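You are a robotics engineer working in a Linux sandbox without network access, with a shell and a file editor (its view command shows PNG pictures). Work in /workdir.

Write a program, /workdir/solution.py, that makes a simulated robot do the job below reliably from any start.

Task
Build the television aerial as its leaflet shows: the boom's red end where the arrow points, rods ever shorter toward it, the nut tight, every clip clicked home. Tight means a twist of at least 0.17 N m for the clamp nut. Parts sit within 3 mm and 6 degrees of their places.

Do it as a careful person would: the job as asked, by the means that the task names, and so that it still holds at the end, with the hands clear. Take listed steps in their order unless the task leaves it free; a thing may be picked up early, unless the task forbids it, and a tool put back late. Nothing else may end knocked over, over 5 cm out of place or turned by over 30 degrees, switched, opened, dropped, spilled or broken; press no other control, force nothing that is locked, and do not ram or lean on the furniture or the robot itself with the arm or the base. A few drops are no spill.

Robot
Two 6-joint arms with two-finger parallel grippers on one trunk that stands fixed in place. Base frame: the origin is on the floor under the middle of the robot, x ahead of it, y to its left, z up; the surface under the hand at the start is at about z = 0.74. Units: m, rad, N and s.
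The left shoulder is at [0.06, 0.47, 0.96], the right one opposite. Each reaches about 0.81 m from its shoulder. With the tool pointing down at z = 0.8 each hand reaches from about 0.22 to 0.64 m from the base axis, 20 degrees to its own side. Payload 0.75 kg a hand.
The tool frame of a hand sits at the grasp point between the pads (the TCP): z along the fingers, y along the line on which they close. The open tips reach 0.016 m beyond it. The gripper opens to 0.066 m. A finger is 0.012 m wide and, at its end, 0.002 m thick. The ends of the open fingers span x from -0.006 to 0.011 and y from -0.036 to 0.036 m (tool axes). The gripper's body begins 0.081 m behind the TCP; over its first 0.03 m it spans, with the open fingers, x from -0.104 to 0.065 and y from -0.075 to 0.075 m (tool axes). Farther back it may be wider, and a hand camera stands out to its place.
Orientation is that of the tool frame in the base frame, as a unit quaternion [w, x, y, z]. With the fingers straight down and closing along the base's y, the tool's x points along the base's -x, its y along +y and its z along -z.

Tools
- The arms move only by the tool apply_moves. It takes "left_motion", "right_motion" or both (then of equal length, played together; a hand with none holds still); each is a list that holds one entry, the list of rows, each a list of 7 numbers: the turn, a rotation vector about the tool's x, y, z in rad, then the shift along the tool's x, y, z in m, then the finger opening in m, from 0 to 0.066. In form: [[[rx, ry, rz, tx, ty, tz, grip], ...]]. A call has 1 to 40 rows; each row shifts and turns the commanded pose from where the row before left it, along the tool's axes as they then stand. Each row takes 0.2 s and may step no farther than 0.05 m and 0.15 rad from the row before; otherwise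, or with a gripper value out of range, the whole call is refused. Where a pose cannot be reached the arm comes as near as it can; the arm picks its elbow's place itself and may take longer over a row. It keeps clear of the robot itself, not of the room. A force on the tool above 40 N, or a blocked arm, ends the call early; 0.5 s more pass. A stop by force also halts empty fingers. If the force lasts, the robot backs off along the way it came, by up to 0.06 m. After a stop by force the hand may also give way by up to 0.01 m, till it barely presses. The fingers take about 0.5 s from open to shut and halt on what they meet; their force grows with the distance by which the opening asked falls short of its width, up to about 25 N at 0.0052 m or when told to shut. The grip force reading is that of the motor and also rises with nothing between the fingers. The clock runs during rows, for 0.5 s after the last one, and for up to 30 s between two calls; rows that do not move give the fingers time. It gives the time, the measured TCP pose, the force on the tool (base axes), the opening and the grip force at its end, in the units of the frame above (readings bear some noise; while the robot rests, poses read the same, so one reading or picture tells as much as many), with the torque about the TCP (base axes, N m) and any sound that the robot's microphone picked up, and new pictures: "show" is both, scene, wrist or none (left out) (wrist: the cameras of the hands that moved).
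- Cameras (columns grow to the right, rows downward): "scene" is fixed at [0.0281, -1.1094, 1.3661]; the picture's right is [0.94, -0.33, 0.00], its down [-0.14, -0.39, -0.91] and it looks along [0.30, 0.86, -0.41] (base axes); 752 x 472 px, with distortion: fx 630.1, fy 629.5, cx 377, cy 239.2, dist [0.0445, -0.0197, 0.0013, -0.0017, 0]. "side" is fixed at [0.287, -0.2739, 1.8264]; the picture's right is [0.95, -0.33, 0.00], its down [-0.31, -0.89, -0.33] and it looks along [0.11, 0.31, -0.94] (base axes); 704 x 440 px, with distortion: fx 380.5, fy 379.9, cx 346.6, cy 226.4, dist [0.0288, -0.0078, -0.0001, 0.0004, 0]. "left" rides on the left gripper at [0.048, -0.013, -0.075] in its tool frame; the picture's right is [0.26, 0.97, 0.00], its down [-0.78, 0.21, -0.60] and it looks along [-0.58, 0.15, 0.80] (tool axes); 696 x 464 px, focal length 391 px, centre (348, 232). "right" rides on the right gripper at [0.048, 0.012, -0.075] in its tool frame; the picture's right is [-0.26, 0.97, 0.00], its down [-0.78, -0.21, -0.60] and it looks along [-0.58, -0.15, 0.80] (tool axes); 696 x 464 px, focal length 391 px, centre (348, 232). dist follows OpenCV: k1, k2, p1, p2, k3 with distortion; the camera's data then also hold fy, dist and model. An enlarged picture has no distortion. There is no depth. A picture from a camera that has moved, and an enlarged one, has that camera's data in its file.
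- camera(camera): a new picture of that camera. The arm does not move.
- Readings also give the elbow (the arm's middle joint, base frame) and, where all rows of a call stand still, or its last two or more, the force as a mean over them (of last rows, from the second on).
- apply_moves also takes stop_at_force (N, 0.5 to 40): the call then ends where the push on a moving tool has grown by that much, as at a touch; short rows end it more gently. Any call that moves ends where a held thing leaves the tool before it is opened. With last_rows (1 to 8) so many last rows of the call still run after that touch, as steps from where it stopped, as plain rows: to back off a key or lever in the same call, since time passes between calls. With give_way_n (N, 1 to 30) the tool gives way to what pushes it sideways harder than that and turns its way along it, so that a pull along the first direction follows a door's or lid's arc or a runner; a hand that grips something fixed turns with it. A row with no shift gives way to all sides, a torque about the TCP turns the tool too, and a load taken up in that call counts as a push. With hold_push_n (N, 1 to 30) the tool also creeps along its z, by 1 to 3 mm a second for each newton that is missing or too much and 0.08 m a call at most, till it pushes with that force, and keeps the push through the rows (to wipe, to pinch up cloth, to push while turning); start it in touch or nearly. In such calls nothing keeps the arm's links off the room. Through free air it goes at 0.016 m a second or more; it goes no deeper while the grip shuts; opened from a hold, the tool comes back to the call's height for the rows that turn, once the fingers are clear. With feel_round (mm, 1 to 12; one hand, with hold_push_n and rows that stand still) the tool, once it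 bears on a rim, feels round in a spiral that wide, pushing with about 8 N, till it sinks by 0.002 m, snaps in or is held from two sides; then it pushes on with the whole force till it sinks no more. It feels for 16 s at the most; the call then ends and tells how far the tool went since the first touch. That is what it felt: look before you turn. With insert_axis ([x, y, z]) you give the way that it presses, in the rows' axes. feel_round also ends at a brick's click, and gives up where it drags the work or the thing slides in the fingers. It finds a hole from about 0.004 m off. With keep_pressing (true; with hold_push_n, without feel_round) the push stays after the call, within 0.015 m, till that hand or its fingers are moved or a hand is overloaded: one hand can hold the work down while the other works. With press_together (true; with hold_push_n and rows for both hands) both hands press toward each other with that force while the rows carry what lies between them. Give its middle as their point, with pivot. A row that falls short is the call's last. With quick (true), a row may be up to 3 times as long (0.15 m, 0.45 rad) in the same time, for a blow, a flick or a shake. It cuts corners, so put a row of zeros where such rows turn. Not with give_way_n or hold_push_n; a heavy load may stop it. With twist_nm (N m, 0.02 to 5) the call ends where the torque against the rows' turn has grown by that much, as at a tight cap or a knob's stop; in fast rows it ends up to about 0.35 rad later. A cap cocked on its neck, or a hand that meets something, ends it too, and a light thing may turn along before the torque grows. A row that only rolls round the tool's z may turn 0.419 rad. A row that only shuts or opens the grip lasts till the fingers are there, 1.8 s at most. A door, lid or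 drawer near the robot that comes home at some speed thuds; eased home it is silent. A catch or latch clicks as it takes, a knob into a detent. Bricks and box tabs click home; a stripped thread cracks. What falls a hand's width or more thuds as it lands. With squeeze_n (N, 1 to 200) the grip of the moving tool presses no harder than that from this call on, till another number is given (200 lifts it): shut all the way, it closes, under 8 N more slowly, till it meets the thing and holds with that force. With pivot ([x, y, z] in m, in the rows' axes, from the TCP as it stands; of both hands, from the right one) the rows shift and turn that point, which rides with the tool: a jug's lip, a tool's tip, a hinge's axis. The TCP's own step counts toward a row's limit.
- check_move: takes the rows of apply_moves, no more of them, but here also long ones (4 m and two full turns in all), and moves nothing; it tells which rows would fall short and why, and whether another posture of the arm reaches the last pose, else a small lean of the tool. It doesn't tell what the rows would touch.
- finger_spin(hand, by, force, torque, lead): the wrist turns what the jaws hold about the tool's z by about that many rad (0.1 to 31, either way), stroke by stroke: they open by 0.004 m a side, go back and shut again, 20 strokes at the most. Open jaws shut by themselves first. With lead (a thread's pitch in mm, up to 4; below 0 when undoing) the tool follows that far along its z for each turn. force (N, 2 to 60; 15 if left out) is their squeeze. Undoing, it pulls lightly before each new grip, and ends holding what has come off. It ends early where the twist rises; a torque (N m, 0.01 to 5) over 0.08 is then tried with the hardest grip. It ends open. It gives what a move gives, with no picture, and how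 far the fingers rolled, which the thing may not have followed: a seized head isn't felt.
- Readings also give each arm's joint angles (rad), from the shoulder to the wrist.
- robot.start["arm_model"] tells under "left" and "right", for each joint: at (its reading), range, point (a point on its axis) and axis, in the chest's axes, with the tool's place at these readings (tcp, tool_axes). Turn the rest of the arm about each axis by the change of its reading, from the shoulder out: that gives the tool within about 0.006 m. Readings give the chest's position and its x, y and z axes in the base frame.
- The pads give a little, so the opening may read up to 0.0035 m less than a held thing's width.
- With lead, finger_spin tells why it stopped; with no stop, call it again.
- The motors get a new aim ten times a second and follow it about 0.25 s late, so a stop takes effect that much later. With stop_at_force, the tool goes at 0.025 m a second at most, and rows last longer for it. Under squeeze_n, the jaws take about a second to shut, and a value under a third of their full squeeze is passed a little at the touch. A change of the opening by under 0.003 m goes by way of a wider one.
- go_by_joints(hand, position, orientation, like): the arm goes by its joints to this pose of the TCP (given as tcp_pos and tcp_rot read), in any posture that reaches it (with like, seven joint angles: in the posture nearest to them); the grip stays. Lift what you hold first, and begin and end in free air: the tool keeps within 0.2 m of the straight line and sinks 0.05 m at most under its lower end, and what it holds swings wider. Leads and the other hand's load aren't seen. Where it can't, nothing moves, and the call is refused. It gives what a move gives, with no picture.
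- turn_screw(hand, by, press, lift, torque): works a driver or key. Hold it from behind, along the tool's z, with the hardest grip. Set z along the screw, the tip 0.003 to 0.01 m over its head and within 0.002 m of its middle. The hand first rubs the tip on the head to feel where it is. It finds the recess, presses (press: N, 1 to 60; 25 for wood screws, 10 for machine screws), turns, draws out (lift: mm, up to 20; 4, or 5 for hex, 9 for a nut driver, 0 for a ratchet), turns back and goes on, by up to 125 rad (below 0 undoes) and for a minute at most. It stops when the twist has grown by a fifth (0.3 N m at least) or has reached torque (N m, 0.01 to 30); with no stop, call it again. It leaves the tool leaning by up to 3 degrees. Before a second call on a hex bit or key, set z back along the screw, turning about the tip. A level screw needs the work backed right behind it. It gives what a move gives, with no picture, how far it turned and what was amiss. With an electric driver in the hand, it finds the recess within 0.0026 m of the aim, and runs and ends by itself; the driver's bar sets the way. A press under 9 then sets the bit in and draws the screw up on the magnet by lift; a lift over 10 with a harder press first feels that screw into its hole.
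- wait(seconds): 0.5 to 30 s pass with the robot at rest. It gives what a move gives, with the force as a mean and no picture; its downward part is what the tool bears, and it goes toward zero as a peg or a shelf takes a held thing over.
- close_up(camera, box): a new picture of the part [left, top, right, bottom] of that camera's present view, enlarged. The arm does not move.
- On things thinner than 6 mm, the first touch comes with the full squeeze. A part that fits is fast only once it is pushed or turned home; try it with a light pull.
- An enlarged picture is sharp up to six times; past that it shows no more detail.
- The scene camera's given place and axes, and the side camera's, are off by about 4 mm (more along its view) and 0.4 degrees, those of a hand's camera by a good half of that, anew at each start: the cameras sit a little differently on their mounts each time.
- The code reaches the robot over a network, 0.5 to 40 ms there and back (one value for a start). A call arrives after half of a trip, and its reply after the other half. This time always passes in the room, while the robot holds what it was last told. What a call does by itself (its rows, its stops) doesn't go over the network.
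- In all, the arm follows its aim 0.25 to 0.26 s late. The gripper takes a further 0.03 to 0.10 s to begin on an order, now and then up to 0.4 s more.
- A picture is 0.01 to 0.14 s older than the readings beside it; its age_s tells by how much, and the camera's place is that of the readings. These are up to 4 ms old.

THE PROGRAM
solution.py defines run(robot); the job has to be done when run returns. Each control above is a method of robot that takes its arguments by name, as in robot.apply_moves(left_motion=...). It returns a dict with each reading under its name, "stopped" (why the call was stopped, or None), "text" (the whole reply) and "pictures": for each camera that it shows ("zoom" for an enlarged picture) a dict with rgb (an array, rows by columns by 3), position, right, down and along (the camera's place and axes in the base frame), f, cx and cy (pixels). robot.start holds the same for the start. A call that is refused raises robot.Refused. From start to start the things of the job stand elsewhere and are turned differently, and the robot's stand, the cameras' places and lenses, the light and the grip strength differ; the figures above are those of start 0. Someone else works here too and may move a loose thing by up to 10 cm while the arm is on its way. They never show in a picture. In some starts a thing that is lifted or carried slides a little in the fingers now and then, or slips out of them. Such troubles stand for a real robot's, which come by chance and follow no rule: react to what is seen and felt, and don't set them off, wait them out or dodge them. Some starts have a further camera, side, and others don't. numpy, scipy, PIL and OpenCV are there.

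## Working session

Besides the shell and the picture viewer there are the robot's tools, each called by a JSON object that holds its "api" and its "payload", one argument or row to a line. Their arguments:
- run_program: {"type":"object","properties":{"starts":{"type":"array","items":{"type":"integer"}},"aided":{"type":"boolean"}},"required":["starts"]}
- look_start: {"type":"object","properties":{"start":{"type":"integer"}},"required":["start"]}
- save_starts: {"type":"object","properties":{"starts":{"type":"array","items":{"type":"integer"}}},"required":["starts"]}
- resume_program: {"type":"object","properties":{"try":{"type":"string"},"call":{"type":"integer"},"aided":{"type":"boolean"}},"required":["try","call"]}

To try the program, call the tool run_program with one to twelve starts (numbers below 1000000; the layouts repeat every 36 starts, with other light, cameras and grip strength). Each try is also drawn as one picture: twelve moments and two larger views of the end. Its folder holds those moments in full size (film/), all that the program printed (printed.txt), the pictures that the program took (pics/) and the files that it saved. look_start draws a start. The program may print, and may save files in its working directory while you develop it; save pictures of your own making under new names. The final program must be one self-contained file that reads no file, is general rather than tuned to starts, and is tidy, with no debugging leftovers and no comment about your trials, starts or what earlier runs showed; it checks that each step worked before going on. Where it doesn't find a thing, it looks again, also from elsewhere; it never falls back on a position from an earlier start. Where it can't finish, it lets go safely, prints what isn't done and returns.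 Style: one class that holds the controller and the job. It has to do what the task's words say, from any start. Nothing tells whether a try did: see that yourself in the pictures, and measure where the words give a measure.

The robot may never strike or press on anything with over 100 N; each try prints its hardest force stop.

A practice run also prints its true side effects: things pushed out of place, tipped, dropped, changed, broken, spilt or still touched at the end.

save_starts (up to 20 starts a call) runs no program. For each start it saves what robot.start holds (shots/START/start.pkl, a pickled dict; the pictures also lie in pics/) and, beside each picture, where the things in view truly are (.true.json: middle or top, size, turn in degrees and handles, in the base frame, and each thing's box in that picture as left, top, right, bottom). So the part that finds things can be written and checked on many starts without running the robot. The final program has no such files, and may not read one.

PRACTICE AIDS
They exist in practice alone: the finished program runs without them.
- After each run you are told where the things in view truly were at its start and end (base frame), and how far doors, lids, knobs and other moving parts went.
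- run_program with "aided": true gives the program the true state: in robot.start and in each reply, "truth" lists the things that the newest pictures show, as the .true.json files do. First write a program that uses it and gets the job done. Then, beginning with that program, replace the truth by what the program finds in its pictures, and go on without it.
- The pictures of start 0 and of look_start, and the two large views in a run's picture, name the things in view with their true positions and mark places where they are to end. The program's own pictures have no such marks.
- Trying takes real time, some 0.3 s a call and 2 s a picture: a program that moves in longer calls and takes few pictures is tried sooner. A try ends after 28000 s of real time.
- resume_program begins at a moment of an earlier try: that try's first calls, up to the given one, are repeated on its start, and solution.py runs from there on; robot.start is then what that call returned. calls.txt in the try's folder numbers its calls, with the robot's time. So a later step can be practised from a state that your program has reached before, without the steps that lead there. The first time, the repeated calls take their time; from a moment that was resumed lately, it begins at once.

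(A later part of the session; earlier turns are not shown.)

```bash
cd /workdir && cat src/10_parts.py src/30_class.py src/40_motion.py
```

```text
# --------------------------------------------------------------- the parts
# Each part is drawn upright, with its origin at the middle of its underside and x along the boom.

BOOM_HOLES = {"bracket": -191, "dipole": -137, "brown": -91.3, "red": -46.3, "nut": 0, "orange": 42,
              "yellow": 75, "green": 108, "blue": 141, "purple": 174, "grey": 207}
DIRECTOR_LENGTHS = {"red": 149, "brown": 156, "orange": 142, "yellow": 135, "green": 128, "blue": 121,
                    "purple": 114, "grey": 107}
HALF_TURNS = (0, np.pi)
ANY_TURN = np.radians(np.arange(0, 360, 20))


def clip_pieces(length, paint):
    """The two legs and the peg with which a part clips onto the boom."""
    legs = [prism(np.multiply([(9.4, 0), (11.55, 0), (11.55, 9.1), (7.8, 9.1), (7.8, 1.5)], (side, 1)),
                  0, both(length), paint, 0.15) for side in (-1, 1)]
    return [*legs, prism(circle(6, count=12), 2, (3, 9.1), paint)]


def rod_pieces(length, paint):
    end = length / 2
    return [block(12.05, 23.1, (9.1, 20.9), paint, 0.7), *clip_pieces(12.1, paint),
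            tube((0, 5.7 - end, 15), (0, end - 5.7, 15), 5.9, "rod"),
            *[tube((0, side * (end - 5.7), 15), (0, side * end, 15), 6.4, paint) for side in (-1, 1)]]


def foot_pieces():
    wall = [(8, 56.1), (12, 56.1), (12, 63.1), (9.6, 63.1), (8, 61.5)]
    arrow = [(44.7, -4.8), (58.3, -4.8), (58.3, -12.5), (73.2, 0), (58.3, 12.5), (58.3, 4.8), (44.7, 4.8)]
    tip = [np.c_[circle(diameter, count=12), [height] * 12] for diameter, height in ((6, 85.5), (4, 87.9))]
    return [block(179.4, 113.2, (0, 17.9), "black", 6), block(32, 23.7, (17.9, 56.1), "black", 0.5),
            *[prism(np.multiply(wall, (side, 1)), 0, both(32), "black") for side in (-1, 1)],
            prism(circle(6, count=12), 2, (56.1, 85.5), "metal"), solid(*tip, "metal"),
            prism(circle(11.2, (0, -40.1), 6), 2, (17.9, 20.4), "metal"),
            prism(circle(5.1, (0, -40.1), 12), 2, (20.4, 32.3), "metal"),
            mark(np.add(arrow, (0, -32.3)), 18.1, "red")]


def boom_pieces():
    return [block((-211, 214), 15.1, (0, 15.1), "metal", 0.1), block((214, 224), 14.6, (0.2, 14.8), "red", 0.7),
            block((-217, -211), 14.6, (0.2, 14.8), "black", 0.7),
            *[mark(circle(6.6, (x, 0), 12), height, "metal", facing)
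              for x in BOOM_HOLES.values() for height, facing in ((15.1, 1), (0, -1))]]


def dipole_pieces():
    bend = [(12 * np.cos(angle), 68 + 12 * np.sin(angle), 11) for angle in np.linspace(0, np.pi, 6)]
    loop = [(12, -21, 11), (12, -80, 11), (-2, -80, 11), (-12, -71, 11), (-12, -21, 11)]
    wires = ([(12, 21, 11), *bend, (-12, 21, 11)], loop)
    return [block(39, 42.9, (9.1, 13), "black", 0.6), *clip_pieces(27, "black"),
            *[block((side * 12.9, side * 16), 35.9, (13, 19.9), "black", 0.6) for side in (-1, 1)],
            *[block(25.8, (side * 14.9, side * 18), (13, 19.9), "black", 0.6) for side in (-1, 1)],
            *[tube(start, end, 3.9, "rod") for wire in wires for start, end in zip(wire, wire[1:])]]


def bracket_pieces():
    posts = ((14, 71), (-20, 35))
    return [block(43.8, 22.9, (9.1, 15), "black", 0.6), *clip_pieces(43.8, "black"),
            *[block((x - 7.85, x + 7.85), 14.9, (15, top), "black", 0.4) for x, top in posts],
            *[mark(circle(7.2, (x, 0), 12), top, "black") for x, top in posts]]


def balun_pieces():
    return [block(24.2, 28.2, (0, 1.5), "board", 0.1), block(12, 14, (1.5, 15.6), "black", 2),
            *[block(13, (y - 0.45, y + 0.45), (1.5, 16.1), "copper") for y in (-3, -1, 1, 3)]]


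def nut_pieces():
    return [prism(circle(19.4), 2, (0, 6.3), "black"), prism(circle(21.9), 2, (6.3, 16), "black"),
            mark(circle(6.6), 16, "black"), mark(circle(6.6), 0, "black", -1)]


def grips_at(point, closing, width, around=None, depth=4.5, cost=0.0, seats=True):
    """The ways to hold a part at a point (mm): between two faces, or anywhere around an axis.

    The fingertips reach beyond the point by the depth. Some grips serve only to move a part about."""
    grips = []
    for spin in np.radians((0, 180) if around is None else np.arange(0, 360, 10 + 10 * around[2])):
        across = turn((Z if closing[2] == 0 else X) * spin if around is None else around * spin) @ closing
        first = unit(np.cross(across, Z if abs(across[2]) < 0.99 else X))
        for lean in np.radians(np.arange(0, 360, 7.5)):
            forward = turn(across * lean) @ first
            if around is None or around[2] or abs(forward @ around) < 0.6:
                axes = np.array([np.cross(across, forward), across, forward]).T
                pad = np.array([PAD_MIDDLE, 0, FINGER_END - depth * MM])
                grips.append(Record(tool=frame(np.multiply(point, MM) - axes @ pad, axes), pad=pad,
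                                    width=width * MM, cost=cost, seats=seats))
    return grips


def part_of(name, pieces, paint, grips, base=None, seat=(0, 0, 0), entry=9, turns=(0,), sides=(), clicks=True):
    """A part: how it looks and is held, where it sits on its base, and how far it slides in to get there.

    The turns about z are those that leave it the same; the sides are axes on which it can also lie."""
    return Record(name=name, pieces=pieces, shape=shape_of(*pieces), paint=paint, grips=grips, base=base,
                  seat=frame(np.multiply(seat, MM)), entry=entry * MM, turns=turns, sides=sides, clicks=clicks,
                  pose=None, seated=False, spoiled=[])


def make_parts():
    """The parts, in the order of the leaflet."""
    def rod(name, length, paint, base, seat):
        grips = grips_at((0, 0, 17), X, 12)
        for y in (-26, 26):
            grips += grips_at((0, y, 15), X, 6, around=Y, depth=2.5, cost=1.5, seats=False)
        return part_of(name, rod_pieces(length, paint), paint, grips, base, seat, turns=HALF_TURNS, sides=(X, -X))

    parts = [
        part_of("foot", foot_pieces(), "black", grips_at((0, 0, 47), Y, 24, depth=7)
                + grips_at((0, 0, 47), X, 32, depth=7)),
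        part_of("knob", [prism(circle(22.1), 2, (0, 16.1), "white", 0.8)], "white",
                grips_at((0, 0, 11), X, 22, around=Z), "foot", (0, -40.1, 20.5), 12, ANY_TURN, (X,)),
        part_of("boom", boom_pieces(), "metal", grips_at((0, 0, 12), Y, 15, depth=4)
                + grips_at((0, 0, 7.5), Z, 15, depth=1, seats=False), "foot", (0, 0, 56.1), 32,
                sides=(Y,), clicks=False),
        part_of("washer", [prism(circle(12), 2, (0, 1.6), "metal"), mark(circle(6.6), 1.6, "metal")], "metal",
                grips_at((0, 0, 0.8), X, 12, around=Z, depth=2.5), "foot", (0, 0, 71.2), 17, ANY_TURN, clicks=False),
        part_of("nut", nut_pieces(), "black", grips_at((0, 0, 11.5), X, 22, around=Z), "foot", (0, 0, 72.8), 15,
                ANY_TURN, (X,), clicks=False),
        *[rod(paint + " director", length, paint, "boom", (BOOM_HOLES[paint], 0, 6))
          for paint, length in DIRECTOR_LENGTHS.items()],
        part_of("dipole", dipole_pieces(), "black", grips_at((0, 0, 11), Y, 43, depth=2.5)
                + grips_at((0, 0, 17.5), X, 32, depth=3, cost=1), "boom", (BOOM_HOLES["dipole"], 0, 6)),
        part_of("balun", balun_pieces(), "board", grips_at((0, 0, 11), Y, 14) + grips_at((0, 0, 11), X, 13, cost=0.5),
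                "dipole", (0, 0, 13), 7, HALF_TURNS),
        part_of("cover", [block(39, 42.9, (0, 20.8), "white", 0.7)], "white",
                grips_at((0, 0, 14), X, 39) + grips_at((0, 0, 14), Y, 43), "dipole", (0, 0, 13), 7, HALF_TURNS, (X, Y)),
        part_of("bracket", bracket_pieces(), "black", grips_at((0, 0, 12), Y, 23)
                + grips_at((14, 0, 45), X, 15.7, depth=3, cost=1, seats=False),
                "boom", (BOOM_HOLES["bracket"], 0, 6), sides=(Y, -Y, X)),
        rod("low reflector", 175, "white", "bracket", (-20, 0, 25.9)),
        rod("high reflector", 175, "white", "bracket", (14, 0, 61.9)),
    ]
    return {part.name: part for part in parts}


# ---------------------------------------------------------------- the bench

TABLE = 0.74
# Survey stations: x and sideways distance of the spot looked at, range, yaw and lean of the tool.
SURVEY = ((0.36, 0.20, 0.33, 0.3, -0.35), (0.34, 0.02, 0.33, 0.9, -0.3), (0.54, 0.02, 0.36, 0.6, -0.05),
          (0.60, 0.16, 0.33, -0.3, 0.05), (0.62, 0.34, 0.32, 0.9, 0.0), (0.56, 0.48, 0.32, -0.2, -0.15),
          (0.36, 0.50, 0.32, -1.2, -0.3), (0.40, 0.34, 0.30, -0.7, -0.25))


class Trouble(Exception):
    """A step that did not work."""


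class AerialBuilder:
    """The controller of both arms, and the job."""

    def __init__(self, robot):
        self.robot = robot
        self.sounds = ""
        self.arms = {}
        start = robot.start
        for hand in HANDS:
            w, *xyz = start[hand + "_tcp_rot"]
            tool = frame(start[hand + "_tcp_pos"], Rotation.from_quat([*xyz, w]).as_matrix())
            picture = start["pictures"].get(hand) or robot.camera(camera=hand)["pictures"][hand]
            axes = np.array([picture["right"], picture["down"], picture["along"]]).T
            camera = frame(picture["position"], Rotation.from_matrix(axes).as_matrix())
            shoulder = np.add(start["chest position"], start["arm_model"][hand]["point"][1])
            self.arms[hand] = Record(
                hand=hand, side=np.sign(shoulder[1]), shoulder=shoulder,
                mount=inverse(tool) @ camera, calibration=np.zeros(len(CALIBRATION_SPREAD)),
                slack=np.zeros(6), play=np.array([3.5, 7.5, 6.0, 3.0, 5.0, 3.5]) * 0.001,
                grip=OPEN, held=None, parked=False)
        self.read(start)
        self.set_up_job()

    # ------------------------------------------------------------ kinematics

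    def read(self, reply):
        """Takes in the readings of a reply."""
        self.reply = reply
        self.sounds += " ".join(line for line in reply["text"].split("\n") if "sound" in line)
        for hand, arm in self.arms.items():
            joints = np.delete(reply[hand + "_joint angles"], 2) * JOINT_SIGNS[hand]
            miss = reply[hand + "_tcp_pos"] - arm.shoulder - chain(joints)[0][:3, 3]
            moves = jacobian(joints)[:3]
            arm.joints = joints + moves.T @ np.linalg.solve(moves @ moves.T + 0.2 * np.eye(3), miss)
            arm.width = reply[hand + "_width"]

    @staticmethod
    def joint_error(joints, calibration):
        return calibration[:6] + np.r_[0, calibration[12:], 0] * gravity_load(joints)

    def tool_pose(self, arm, joints=None, calibration=None):
        """Where the tool truly is at these joint readings."""
        joints = arm.joints if joints is None else joints
        calibration = arm.calibration if calibration is None else calibration
        return shifted(chain(joints + self.joint_error(joints, calibration))[0], arm.shoulder)

    def camera_mount(self, arm, calibration=None):
        return nudged(arm.mount, (arm.calibration if calibration is None else calibration)[6:12])

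    def joints_for(self, arm, tool):
        """The joint readings at which the tool truly has this pose."""
        joints = solve_joints(tool[:3, 3] - arm.shoulder, tool[:3, :3])
        return joints - self.joint_error(joints - arm.calibration[:6], arm.calibration)

    def can_reach(self, arm, tool, margin=0.0):
        if np.linalg.norm(tool[:3, 3] - tool[:3, 2] * WRIST - arm.shoulder) > REACH - margin:
            return False
        joints = solve_joints(tool[:3, 3] - arm.shoulder, tool[:3, :3]) - arm.calibration[:6]
        return bool(np.all(joints > JOINT_LOW + 5 * margin) and np.all(joints < JOINT_HIGH - 5 * margin))

    def within_reach(self, arm, tool):
        """The pose, drawn level toward the shoulder as far as the arm needs."""
        wrist = tool[:3, 3] - tool[:3, 2] * WRIST - arm.shoulder
        room = np.sqrt((REACH - 0.004) ** 2 - wrist[2] ** 2)
        excess = max(np.hypot(*wrist[:2]) - room, 0)
        return shifted(tool, -excess * unit(wrist * [1, 1, 0]))

    # ---------------------------------------------------------------- motion

    @staticmethod
    def dead_band(arm, joints):
        """Half the stretch over which each motor's aim moves without moving the joint."""
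        return arm.play * np.r_[1, 1 + 0.25 * abs(gravity_load(joints)[1]), np.ones(4)]

    def trace(self, arm, goals, pace):
        """Joint angles, one set a row, along straight lines through the goal poses."""
        path = [arm.joints]
        for goal in goals:
            first, last = path[-1], np.clip(self.joints_for(arm, goal), JOINT_LOW, JOINT_HIGH)
            origin, end = self.tool_pose(arm, first), self.tool_pose(arm, last)
            shift = end[:3, 3] - origin[:3, 3]
            between = [chain(first + share * (last - first))[0] for share in np.linspace(0, 1, 5)]
            angle = sum(np.linalg.norm(difference(a, b)[3:]) for a, b in zip(between, between[1:]))
            count = int(np.ceil(max(np.linalg.norm(shift) / pace, angle / min(0.135, 5 * pace), 1)))
            shares = list(np.arange(1, count + 1) / count)
            if goal is goals[-1] and max(np.linalg.norm(shift), angle / 5) / count > 0.012:
                shares.insert(-1, 1 - 0.2 / count)
            for share in shares:
                blend = first + share * (last - first)
                tool = frame(origin[:3, 3] + share * shift, self.tool_pose(arm, blend)[:3, :3])
                joints = self.joints_for(arm, tool)
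                joints[5] = blend[5] + wrap(joints[5] - blend[5])
                path.append(np.clip(joints, JOINT_LOW, JOINT_HIGH))
        return path[1:]

    def rows_for(self, arm, path, grip):
        """Rows that lead each motor's aim by its dead band, and the final aim and directions."""
        joints, slack = arm.joints, arm.slack.copy()
        pose, ways, rows = chain(joints + slack)[0], np.zeros(6), []
        for goal in path:
            moving = np.abs(goal - joints) > 0.0004
            signs = np.sign(goal - joints)
            ways = np.where(moving, np.where(signs * ways > 0, ways, 0) + goal - joints, ways)
            slack = np.where(moving, signs * self.dead_band(arm, goal), slack)
            joints = np.where(moving, goal, joints)
            step = inverse(pose) @ chain(joints + slack)[0]
            rotation, shift = turn_vector(step), step[:3, 3]
            count = int(max(np.linalg.norm(shift) / 0.0495, np.linalg.norm(rotation) / 0.149)) + 1
            for index in range(count):
                local = turn(rotation * index / count).T @ shift / count
                rows.append([*map(float, rotation / count), *map(float, local), float(grip)])
            pose = pose @ step
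        return rows, joints + slack, ways

    def follow(self, paths, touching=False, show="none", **options):
        """Plays a joint path for each hand given; says whether that ran to its end."""
        plans = {hand: self.rows_for(self.arms[hand], path, self.arms[hand].grip)
                 for hand, path in paths.items()}
        before = {hand: self.arms[hand].slack for hand in paths}
        length = max(len(plan[0]) for plan in plans.values())
        for first in range(0, length, 40):
            motions = {}
            for hand, (rows, _, _) in plans.items():
                rest = [[0.0] * 6 + [float(self.arms[hand].grip)]] * (length - len(rows))
                motions[hand + "_motion"] = [(rows + rest)[first:first + 40]]
            self.read(self.robot.apply_moves(
                **motions, show=show if first + 40 >= length else "none", **options))
            if self.reply["stopped"]:
                break
        stopped = bool(self.reply["stopped"])
        for hand, (_, aim, ways) in plans.items():
            arm = self.arms[hand]
            band, arm.slack, arm.parked = self.dead_band(arm, arm.joints), aim - arm.joints, False
            if stopped or "hold_push_n" in options:
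                arm.slack = np.zeros(6)
            elif not touching:
                short = (arm.slack - np.sign(ways) * band) * np.sign(ways)
                moved = np.abs(ways) - short > 0.002
                reversed_ = moved & (ways * before[hand] < 0) & (np.abs(ways) < 0.06)
                arm.play = arm.play * (1 + np.where(reversed_, np.clip(0.15 * short / band, -0.15, 0.15), 0))
                band = self.dead_band(arm, arm.joints)
                arm.slack = np.where(moved & (ways != 0), np.sign(ways) * band, np.clip(arm.slack, -band, band))
        return not stopped

    def move(self, arm, *goals, grip=None, pace=0.042, **options):
        if grip is not None:
            arm.grip = grip
        return self.follow({arm.hand: self.trace(arm, goals, pace)}, **options)

    def set_grip(self, arm, grip, rows=1, **options):
        arm.grip = grip
        return self.follow({arm.hand: [arm.joints] * rows}, touching=True, **options)

    def settle(self, arm, goal, point=(0, 0, 0), tolerance=0.0005, tries=5):
        """Brings a point that rides with the tool to where it is with the tool at the goal.

        The wrist takes out the last of the miss, as it sticks less than the arm."""
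        for _ in range(tries):
            tool = self.tool_pose(arm)
            miss = apply(goal, point) - apply(tool, point)
            twist = difference(goal, tool)[3:]
            rough = abs(miss[2]) > 0.002 or np.hypot(*miss[:2]) > 0.0025 or np.linalg.norm(twist) > 0.025
            if rough:
                self.move(arm, goal, pace=0.01)
            elif np.hypot(*miss[:2]) > tolerance:
                moves = jacobian(arm.joints)[:, 3:]
                sweep = moves[:3] + np.cross(moves[3:].T, tool[:3, :3] @ point).T
                step = np.linalg.solve(np.vstack([sweep[:2], moves[5]]), np.r_[miss[:2], twist[2]])
                step[2] *= abs(step[2]) > 0.006
                self.follow({arm.hand: [arm.joints + np.r_[0, 0, 0, step] * share for share in (0.5, 1)]})
            else:
                return True
        return False
```

```bash
cd /workdir && cat src/50_survey.py src/55_fit.py src/60_tmp.py build.py exp/devbase.py off.py truths.py
```

```text
    # -------------------------------------------------- pictures, calibration

    def view_of(self, arm, picture):
        """A picture, with what is needed to project into it."""
        view = Record(arm=arm, joints=arm.joints, width=arm.width, rgb=picture["rgb"], f=picture["f"],
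                      centre=np.array([picture["cx"], picture["cy"]]) - 0.5,
                      size=np.array(picture["rgb"].shape[1::-1]), cache={})
        self.locate(view)
        return view

    def locate(self, view):
        view.tool = self.tool_pose(view.arm, view.joints)
        view.camera = view.tool @ self.camera_mount(view.arm)
        view.blockers = self.fingers(view.tool, view.width)

    def photograph(self, arm):
        return self.view_of(arm, self.robot.camera(camera=arm.hand)["pictures"][arm.hand])

    @staticmethod
    def project(view, points):
        local = (points - view.camera[:3, 3]) @ view.camera[:3, :3]
        return local[..., :2] / np.maximum(local[..., 2:], 0.005) * view.f + view.centre

    @staticmethod
    def cast(view, pixels, height):
        """Where the rays through these pixels are at a height."""
        pixels = (np.asarray(pixels, float) - view.centre) / view.f
        rays = np.concatenate([pixels, np.ones_like(pixels[..., :1])], -1) @ view.camera[:3, :3].T
        return view.camera[:3, 3] + rays * (height - view.camera[2, 3]) / np.minimum(rays[..., 2:], -0.05)

    def viewpoint(self, arm, target, distance, yaw, lean=0.0):
        """The tool pose that has the target in the open part of the picture."""
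        axes = turn(Z * yaw) @ turn(-Y * lean) @ DOWN
        return frame(target - axes @ apply(arm.mount, [0, -0.12 * distance, distance]), axes)

    def survey(self):
        """Looks over the bench with both hands, from varied postures."""
        views = []
        for index in range(len(SURVEY)):
            paths = {}
            for arm, (x, y, distance, yaw, lean) in zip(self.arms.values(), (SURVEY[index], SURVEY[index - 4])):
                goal = self.viewpoint(arm, np.array([x, arm.side * y, TABLE]), distance, -arm.side * yaw, lean)
                paths[arm.hand] = self.trace(arm, [self.within_reach(arm, goal)], 0.042)
            self.follow(paths, show="wrist")
            views += [self.view_of(arm, self.reply["pictures"][hand]) for hand, arm in self.arms.items()]
        return views

    def features(self, view):
        """Features of a view, found in it as the bench would look from straight above."""
        scale, half = 0.0008, 400
        middle = self.cast(view, view.centre, TABLE)
        corners = np.float32([[-1, -1], [1, -1], [1, 1], [-1, 1]]) * 50
        on_bench = middle + np.c_[corners * [scale, -scale], np.zeros(4)]
        warp = cv2.getPerspectiveTransform(corners + half, np.float32(self.project(view, on_bench)))
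        flat, free = (cv2.warpPerspective(image, warp, (2 * half, 2 * half), flags=cv2.WARP_INVERSE_MAP | 1)
                      for image in (cv2.cvtColor(view.rgb, cv2.COLOR_RGB2GRAY), self.free_mask(view)))
        points, codes = cv2.SIFT_create(1200, contrastThreshold=0.012).detectAndCompute(
            flat, cv2.erode(free, np.ones((15, 15))))
        if len(points) < 2:
            return None
        spots = np.array([point.pt for point in points]) - 0.25
        pixels = (cv2.perspectiveTransform(spots[None], warp)[0] - view.centre) / view.f
        return Record(codes=codes, rays=unit(np.c_[pixels, np.ones(len(pixels))]),
                      places=middle[:2] + (spots - half) * [scale, -scale],
                      angles=np.radians([point.angle for point in points]),
                      sizes=np.array([point.size for point in points]))

    def match_features(self, views):
        """Pairs of views that show the same feature, with its ray in each."""
        found, pairs = [self.features(view) for view in views], []
        for i, a in enumerate(found):
            for j, b in enumerate(found[:i]):
                if a is None or b is None:
                    continue
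                good = [(m.queryIdx, m.trainIdx) for m, n in cv2.BFMatcher().knnMatch(a.codes, b.codes, k=2)
                        if m.distance < 0.72 * n.distance]
                good = [(m, n) for m, n in good if np.linalg.norm(a.places[m] - b.places[n]) < 0.08
                        and abs(wrap(a.angles[m] - b.angles[n])) < 0.35 and a.sizes[m] < 12]
                if len(good) >= 5:
                    pairs += [(i, j, *a.rays[m], *b.rays[n]) for m, n in good[::len(good) // 50 + 1]]
        return np.array(pairs)

    def calibrate(self, views):
        """Finds the joint zeros and camera mounts at which the views agree with each other."""
        pairs = self.match_features(views)
        if len(pairs) < 100:
            raise Trouble("the hand cameras show too little to calibrate the arms")
        first, second = pairs[:, 0].astype(int), pairs[:, 1].astype(int)
        spread = np.tile(CALIBRATION_SPREAD, 2)

        def misses(values):
            each = dict(zip(HANDS, (values * spread).reshape(2, -1)))
            cameras = np.array([self.tool_pose(view.arm, view.joints, each[view.arm.hand])
                                @ self.camera_mount(view.arm, each[view.arm.hand]) for view in views])
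            a = np.einsum("nij,nj->ni", cameras[first, :3, :3], pairs[:, 2:5])
            b = np.einsum("nij,nj->ni", cameras[second, :3, :3], pairs[:, 5:8])
            here, there = cameras[first, :3, 3], cameras[second, :3, 3]
            across_a, across_b = np.cross(there - here, a), np.cross(there - here, b)
            skew = (across_a * b).sum(1) / np.sqrt((across_a ** 2 + across_b ** 2).sum(1) + 1e-9)
            gap = (here + a * (TABLE + 0.01 - here[:, 2:]) / a[:, 2:]
                   - there - b * (TABLE + 0.01 - there[:, 2:]) / b[:, 2:])
            return np.r_[skew * views[0].f, gap[:, 0], gap[:, 1]]

        values = np.concatenate([arm.calibration for arm in self.arms.values()]) / spread
        for pixels, metres in ((12, 0.02), (5, 0.01), (2, 0.01), (1, 0.05), (0.6, 0.5)):
            now = misses(values)
            slopes = np.array([misses(values + 0.01 * step) - now for step in np.eye(len(values))]).T / 0.01
            scale = np.repeat([pixels, metres, metres], len(pairs))
            change = np.zeros(len(values))
            for _ in range(8):
                weighted = slopes.T / (scale ** 2 + (now + slopes @ change) ** 2) * 0.3
                change = -np.linalg.solve(weighted @ slopes + np.eye(len(values)), weighted @ now + values)
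            values = values + change
        for arm, calibration in zip(self.arms.values(), (values * spread).reshape(2, -1)):
            arm.calibration = calibration
        for view in views:
            self.locate(view)
        return np.abs(misses(values)[:len(pairs)]), np.linalg.inv(weighted @ slopes + np.eye(len(values)))

    # -------------------------------------------------- fitting shapes to views

    def outline(self, shape, pose, view, spacing):
        """Points on the edges of a shape that face the camera, so many pixels apart."""
        towards = apply(inverse(pose), view.camera[:3, 3]) - (shape.start + shape.end) / 2
        first, second = (shape.first * towards).sum(1) > 0, (shape.second * towards).sum(1) > 0
        rim = first != second
        shown = np.flatnonzero(rim | (first & second & ~shape.smooth))
        along, towards, corner = (shape.end - shape.start)[shown], towards[shown], shape.corner[shown]
        across = np.cross(along, towards) / (towards ** 2).sum(1, keepdims=True)
        lengths = np.linalg.norm(across, axis=1) * view.f
        ends = np.cumsum(lengths)
        marks = np.arange(spacing / 2, ends[-1], spacing)
        index = np.searchsorted(ends, marks)
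        across = unit(across) * np.where((across * corner).sum(1, keepdims=True) < 0, -1, 1)
        bulge = np.where(rim[shown, None], across, unit(corner)) - corner
        edge, share = shown[index], (ends[index] - marks) / lengths[index]
        points = shape.start[edge] + share[:, None] * along[index] + shape.rounding[edge] * bulge[index]
        world = apply(pose, points)
        pixels = self.project(view, world)
        normals = unit((across[index] @ pose[:3, :3].T @ view.camera[:3, :3])[:, :2])
        inside = np.all((pixels > 4) & (pixels < view.size - 5), axis=1)
        return pick(Record(edge=edge, share=share, points=points, world=world, pixels=pixels, normals=normals,
                           rim=rim[edge], flat=shape.flat[edge], paint=shape.paint[edge]), inside)

    def fingers(self, tool, width):
        """The shape and pose of both fingers."""
        return [(shape, tool @ frame(Y * side * width / 2)) for side, shape in FINGERS.items()]

    @staticmethod
    def hidden(view, points, bodies):
        """Which points these shapes, at their poses, hide from the camera."""
        eye, result = view.camera[:3, 3], np.zeros(len(points), bool)
        rays = unit(points - eye)
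        for shape, pose in bodies:
            close = ~result & (np.linalg.norm(np.cross(rays, apply(pose, shape.centre) - eye), axis=1) < shape.radius)
            if close.any():
                back = inverse(pose)
                result[close] = hides(shape, apply(back, points[close]), apply(back, eye))
        return result

    def free_mask(self, view):
        """The part of a picture that the fingers leave free."""
        if "free" not in view.cache:
            mask = np.full(view.size[::-1], 255, np.uint8)
            for shape, pose in self.fingers(view.tool, view.width):
                for corners in shape.corners:
                    hull = cv2.convexHull(np.int32(self.project(view, apply(pose, corners))))
                    cv2.fillConvexPoly(mask, hull, 0)
            view.cache["free"] = mask
        return view.cache["free"]

    def colours(self, view):
        """The picture without its colour cast, at a standard exposure."""
        if "colours" not in view.cache:
            image = view.rgb / view.arm.cast
            level = np.percentile(image[::4, ::4].mean(2)[self.free_mask(view)[::4, ::4] > 0], 70)
            view.cache["colours"] = np.float32(image * np.clip(160 / level, 0.7, 1.3))
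        return view.cache["colours"]

    def find_edges(self, view, outline, reach):
        """Across each point of an outline: where the picture has edges, and how well each suits."""
        steps = np.arange(-reach - 4, reach + 5)
        along = outline.normals[:, ::-1] * [1.3, -1.3]
        grid = np.float32(outline.pixels[:, None] + outline.normals[:, None] * steps[:, None])
        strips = [cv2.remap(self.colours(view), grid + np.float32(along * side)[:, None], None,
                            cv2.INTER_LINEAR, borderMode=cv2.BORDER_REPLICATE) for side in (-1, 0, 1)]
        profile = sum(strips) / 3
        slope = np.sqrt(((profile[:, 2:] - profile[:, :-2]) ** 2).mean(2))
        skew = np.sqrt(((strips[2] - strips[0])[:, 4:-4] ** 2).mean(2))
        before, middle, after = slope[:, 2:-4], slope[:, 3:-3], slope[:, 4:-2]
        offsets = steps[4:-4] + (after - before) / np.maximum(2 * (2 * middle - before - after), 1e-3)
        contrast = np.maximum(middle - np.minimum(slope[:, :-6], slope[:, 6:]) - 0.5 * skew, 0) ** 2
        merit = contrast / (contrast + 0.5 * profile[:, 4:-4].mean(2) + 4) * ((middle > before) & (middle >= after))
        like = likeness(profile, outline.paint[:, None])
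        inner, outer = like[:, 2:-6], like[:, 6:-2]
        suits = np.where(outline.rim[:, None], inner, np.where(
            outline.flat[:, None], np.maximum(inner, outer), np.minimum(inner, outer)))
        return np.clip(offsets, -reach - 1, reach + 1), merit * suits

    def pixel_slopes(self, view, outline, origin):
        """How far each outline point moves across its edge as the pose is nudged."""
        local = (outline.world - view.camera[:3, 3]) @ view.camera[:3, :3]
        depth = -(outline.normals * local[:, :2]).sum(1) / local[:, 2]
        push = (np.c_[outline.normals, depth] * view.f / local[:, 2:]) @ view.camera[:3, :3].T
        return np.c_[push, np.cross(outline.world - origin, push)]

    def visible_outline(self, shape, pose, view, around, spacing=4):
        outline = self.outline(shape, pose, view, spacing)
        return pick(outline, ~self.hidden(view, outline.world, [(shape, pose), *around, *view.blockers]))

    def fit(self, shape, pose, views, weight, prior=None, around=(), reaches=(9, 5, 3), slack=VIEW_SLACK):
        """The pose at which a shape's edges best meet those in the views.

        Each view may differ from the common pose by its slack. The weight is that of the prior pose."""
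        prior = pose if prior is None else prior
        own = np.zeros((len(views), 6))
        for reach in reaches:
            evidence = []
            for index, view in enumerate(views):
                outline = self.visible_outline(shape, nudged(pose, own[index]), view, around, max(reach * 0.6, 3))
                if len(outline.edge) > 2:
                    slopes = self.pixel_slopes(view, outline, pose[:3, 3])
                    offsets, merit = self.find_edges(view, outline, reach)
                    evidence.append((index, outline, slopes, offsets + (slopes @ own[index])[:, None], merit))
            step, total = np.zeros(6), weight
            for share in (0.7, 0.55, 0.4, 0.3, 0.25):
                width, total, pull, each = max(share * reach, 0.8), weight, weight @ difference(prior, pose), []
                for index, _, slopes, offsets, merit in evidence:
                    votes = merit * np.exp(-0.5 * ((offsets - (slopes @ (step + own[index]))[:, None]) / width) ** 2)
                    weighted = slopes.T / (votes.sum(1) + 0.15) / (0.8 + width) ** 2
                    stiffness, force = weighted * votes.sum(1) @ slopes, weighted @ (votes * offsets).sum(1)
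                    soften = np.linalg.inv(np.eye(6) + stiffness * slack ** 2)
                    each.append((index, soften @ stiffness, soften @ force))
                    total, pull = total + each[-1][1], pull + each[-1][2]
                step = np.linalg.solve(total, pull)
                for index, stiffness, force in each:
                    own[index] = slack ** 2 * (force - stiffness @ step)
            pose = nudged(pose, step)
        met, shown = np.zeros((2, len(views)))
        for index, outline, slopes, offsets, merit in evidence:
            best = (merit * np.exp(-0.5 * (offsets - (slopes @ (step + own[index]))[:, None]) ** 2)).max(1)
            worth = np.where(outline.rim | outline.flat, 1, 0.4)
            met[index], shown[index] = best @ worth, worth.sum()
        return Record(pose=pose, weight=total, seen=[nudged(pose, step) for step in own], met=met, shown=shown,
                      score=met.sum() / (shown.sum() + 8))

    def set_up_job(self):
        for arm in self.arms.values():
            arm.cast = np.ones(3)
"""build.py [exp/foo.py]: concatenates src/ into lib.py; solution.py = lib + final run() or a dev experiment"""
import glob,sys
lib=''.join(open(f).read() for f in sorted(glob.glob('/workdir/src/*.py')))
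open('/workdir/lib.py','w').write(lib)
if len(sys.argv)>1:
    if sys.argv[1]!='lib':
        open('/workdir/solution.py','w').write(lib+'\n\n'+open('/workdir/exp/devbase.py').read()+'\n\n'+open(sys.argv[1]).read())
else:
    open('/workdir/solution.py','w').write(lib+'\n\ndef run(robot):\n    AerialBuilder(robot).build()\n')
import pickle, time, os, traceback
np.set_printoptions(precision=1, suppress=True, linewidth=220)
class Dev(AerialBuilder):
    def __init__(self, robot):
        self.logf = open('log.txt', 'w'); self.nview = 0; self.t0 = time.time(); self.truth = {}
        os.makedirs('views', exist_ok=True)
        super().__init__(robot)
    def say(self, *a):
        print('[%s c%d]' % (self.reply.get('time_s'), self.robot._n), *a, file=self.logf, flush=True)
    def read(self, reply):
        super().read(reply)
        for t in reply.get('truth', []): self.truth[t['name']] = t
        extra = [l for l in reply['text'].split('\n') if not l.startswith(('left_', 'right_', 'time_s', 'chest')) and 'joints allow' not in l]
        if extra or reply['stopped']: self.say('   ROBOT', reply['stopped'], extra)
    def view_of(self, arm, picture):
        v = super().view_of(arm, picture); v.n = self.nview; self.nview += 1
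        cv2.imwrite('views/%03d.png' % v.n, v.rgb[..., ::-1], [cv2.IMWRITE_PNG_COMPRESSION, 1])
        pickle.dump(dict(hand=arm.hand, joints=v.joints, width=v.width, f=v.f, centre=v.centre, cal=arm.calibration, call=self.robot._n), open('views/%03d.pkl' % v.n, 'wb'))
        return v
    def dump_arms(self):
        pickle.dump({h: {k: v for k, v in vars(a).items() if k != 'held'} for h, a in self.arms.items()}, open('arms.pkl', 'wb'))
"""offline helper: load dev views"""
import pickle, numpy as np, cv2, sys, glob, time
import lib; from lib import *
from mont import mont
np.set_printoptions(precision=2, suppress=True, linewidth=200)
def builder(run):
    B=AerialBuilder.__new__(AerialBuilder)
    B.arms={h:Record(held=None,**d) for h,d in pickle.load(open(f'{run}/arms.pkl','rb')).items()}
    B.set_up_job(); B.run=run
    return B
def load(B,n):
    d=pickle.load(open(f'{B.run}/views/{n:03d}.pkl','rb')); arm=B.arms[d['hand']]
    arm.joints,arm.width=d['joints'],d['width']
    rgb=cv2.imread(f'{B.run}/views/{n:03d}.png')[...,::-1].copy()
    v=B.view_of(arm,dict(rgb=rgb,f=d['f'],cx=d['centre'][0]+.5,cy=d['centre'][1]+.5)); v.n=n
    return v
import pickle, json, glob, numpy as np
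def truth(s):
    T={}
    for f in glob.glob(f'shots/{s}/pics/*.true.json'):
        for t in json.load(open(f))['things']: T[t['name']]=t
    return T
if __name__=='__main__':
  for s in range(20):
    st=pickle.load(open(f'shots/{s}/start.pkl','rb'))
    T=truth(s)
    print(s, list(st['pictures']), st['chest position'], np.round(st['arm_model']['left']['point'][1],3),np.round(st['arm_model']['right']['point'][1],3), 'foot',T['aerial foot']['centre'],T['aerial foot']['yaw'],T['aerial foot']['foot_top_z'],'boom',T['aerial boom']['centre'],T['aerial boom']['yaw'],T['aerial boom']['tilt'], len(T))
  names=set()
  for s in range(20): names|=set(truth(s))
  for n in sorted(names):
    L=[truth(s).get(n) for s in range(20)]; L=[l for l in L if l]
    C=np.array([l['centre'] for l in L])
    d=np.minimum(np.hypot(C[:,0]-.06,C[:,1]-.47),np.hypot(C[:,0]-.06,C[:,1]+.47))
    print(n,len(L),C.min(0),C.max(0),'reach',d.min().round(2),d.max().round(2),set(tuple(l['size']) for l in L),set(l['tilt'] for l in L))
```

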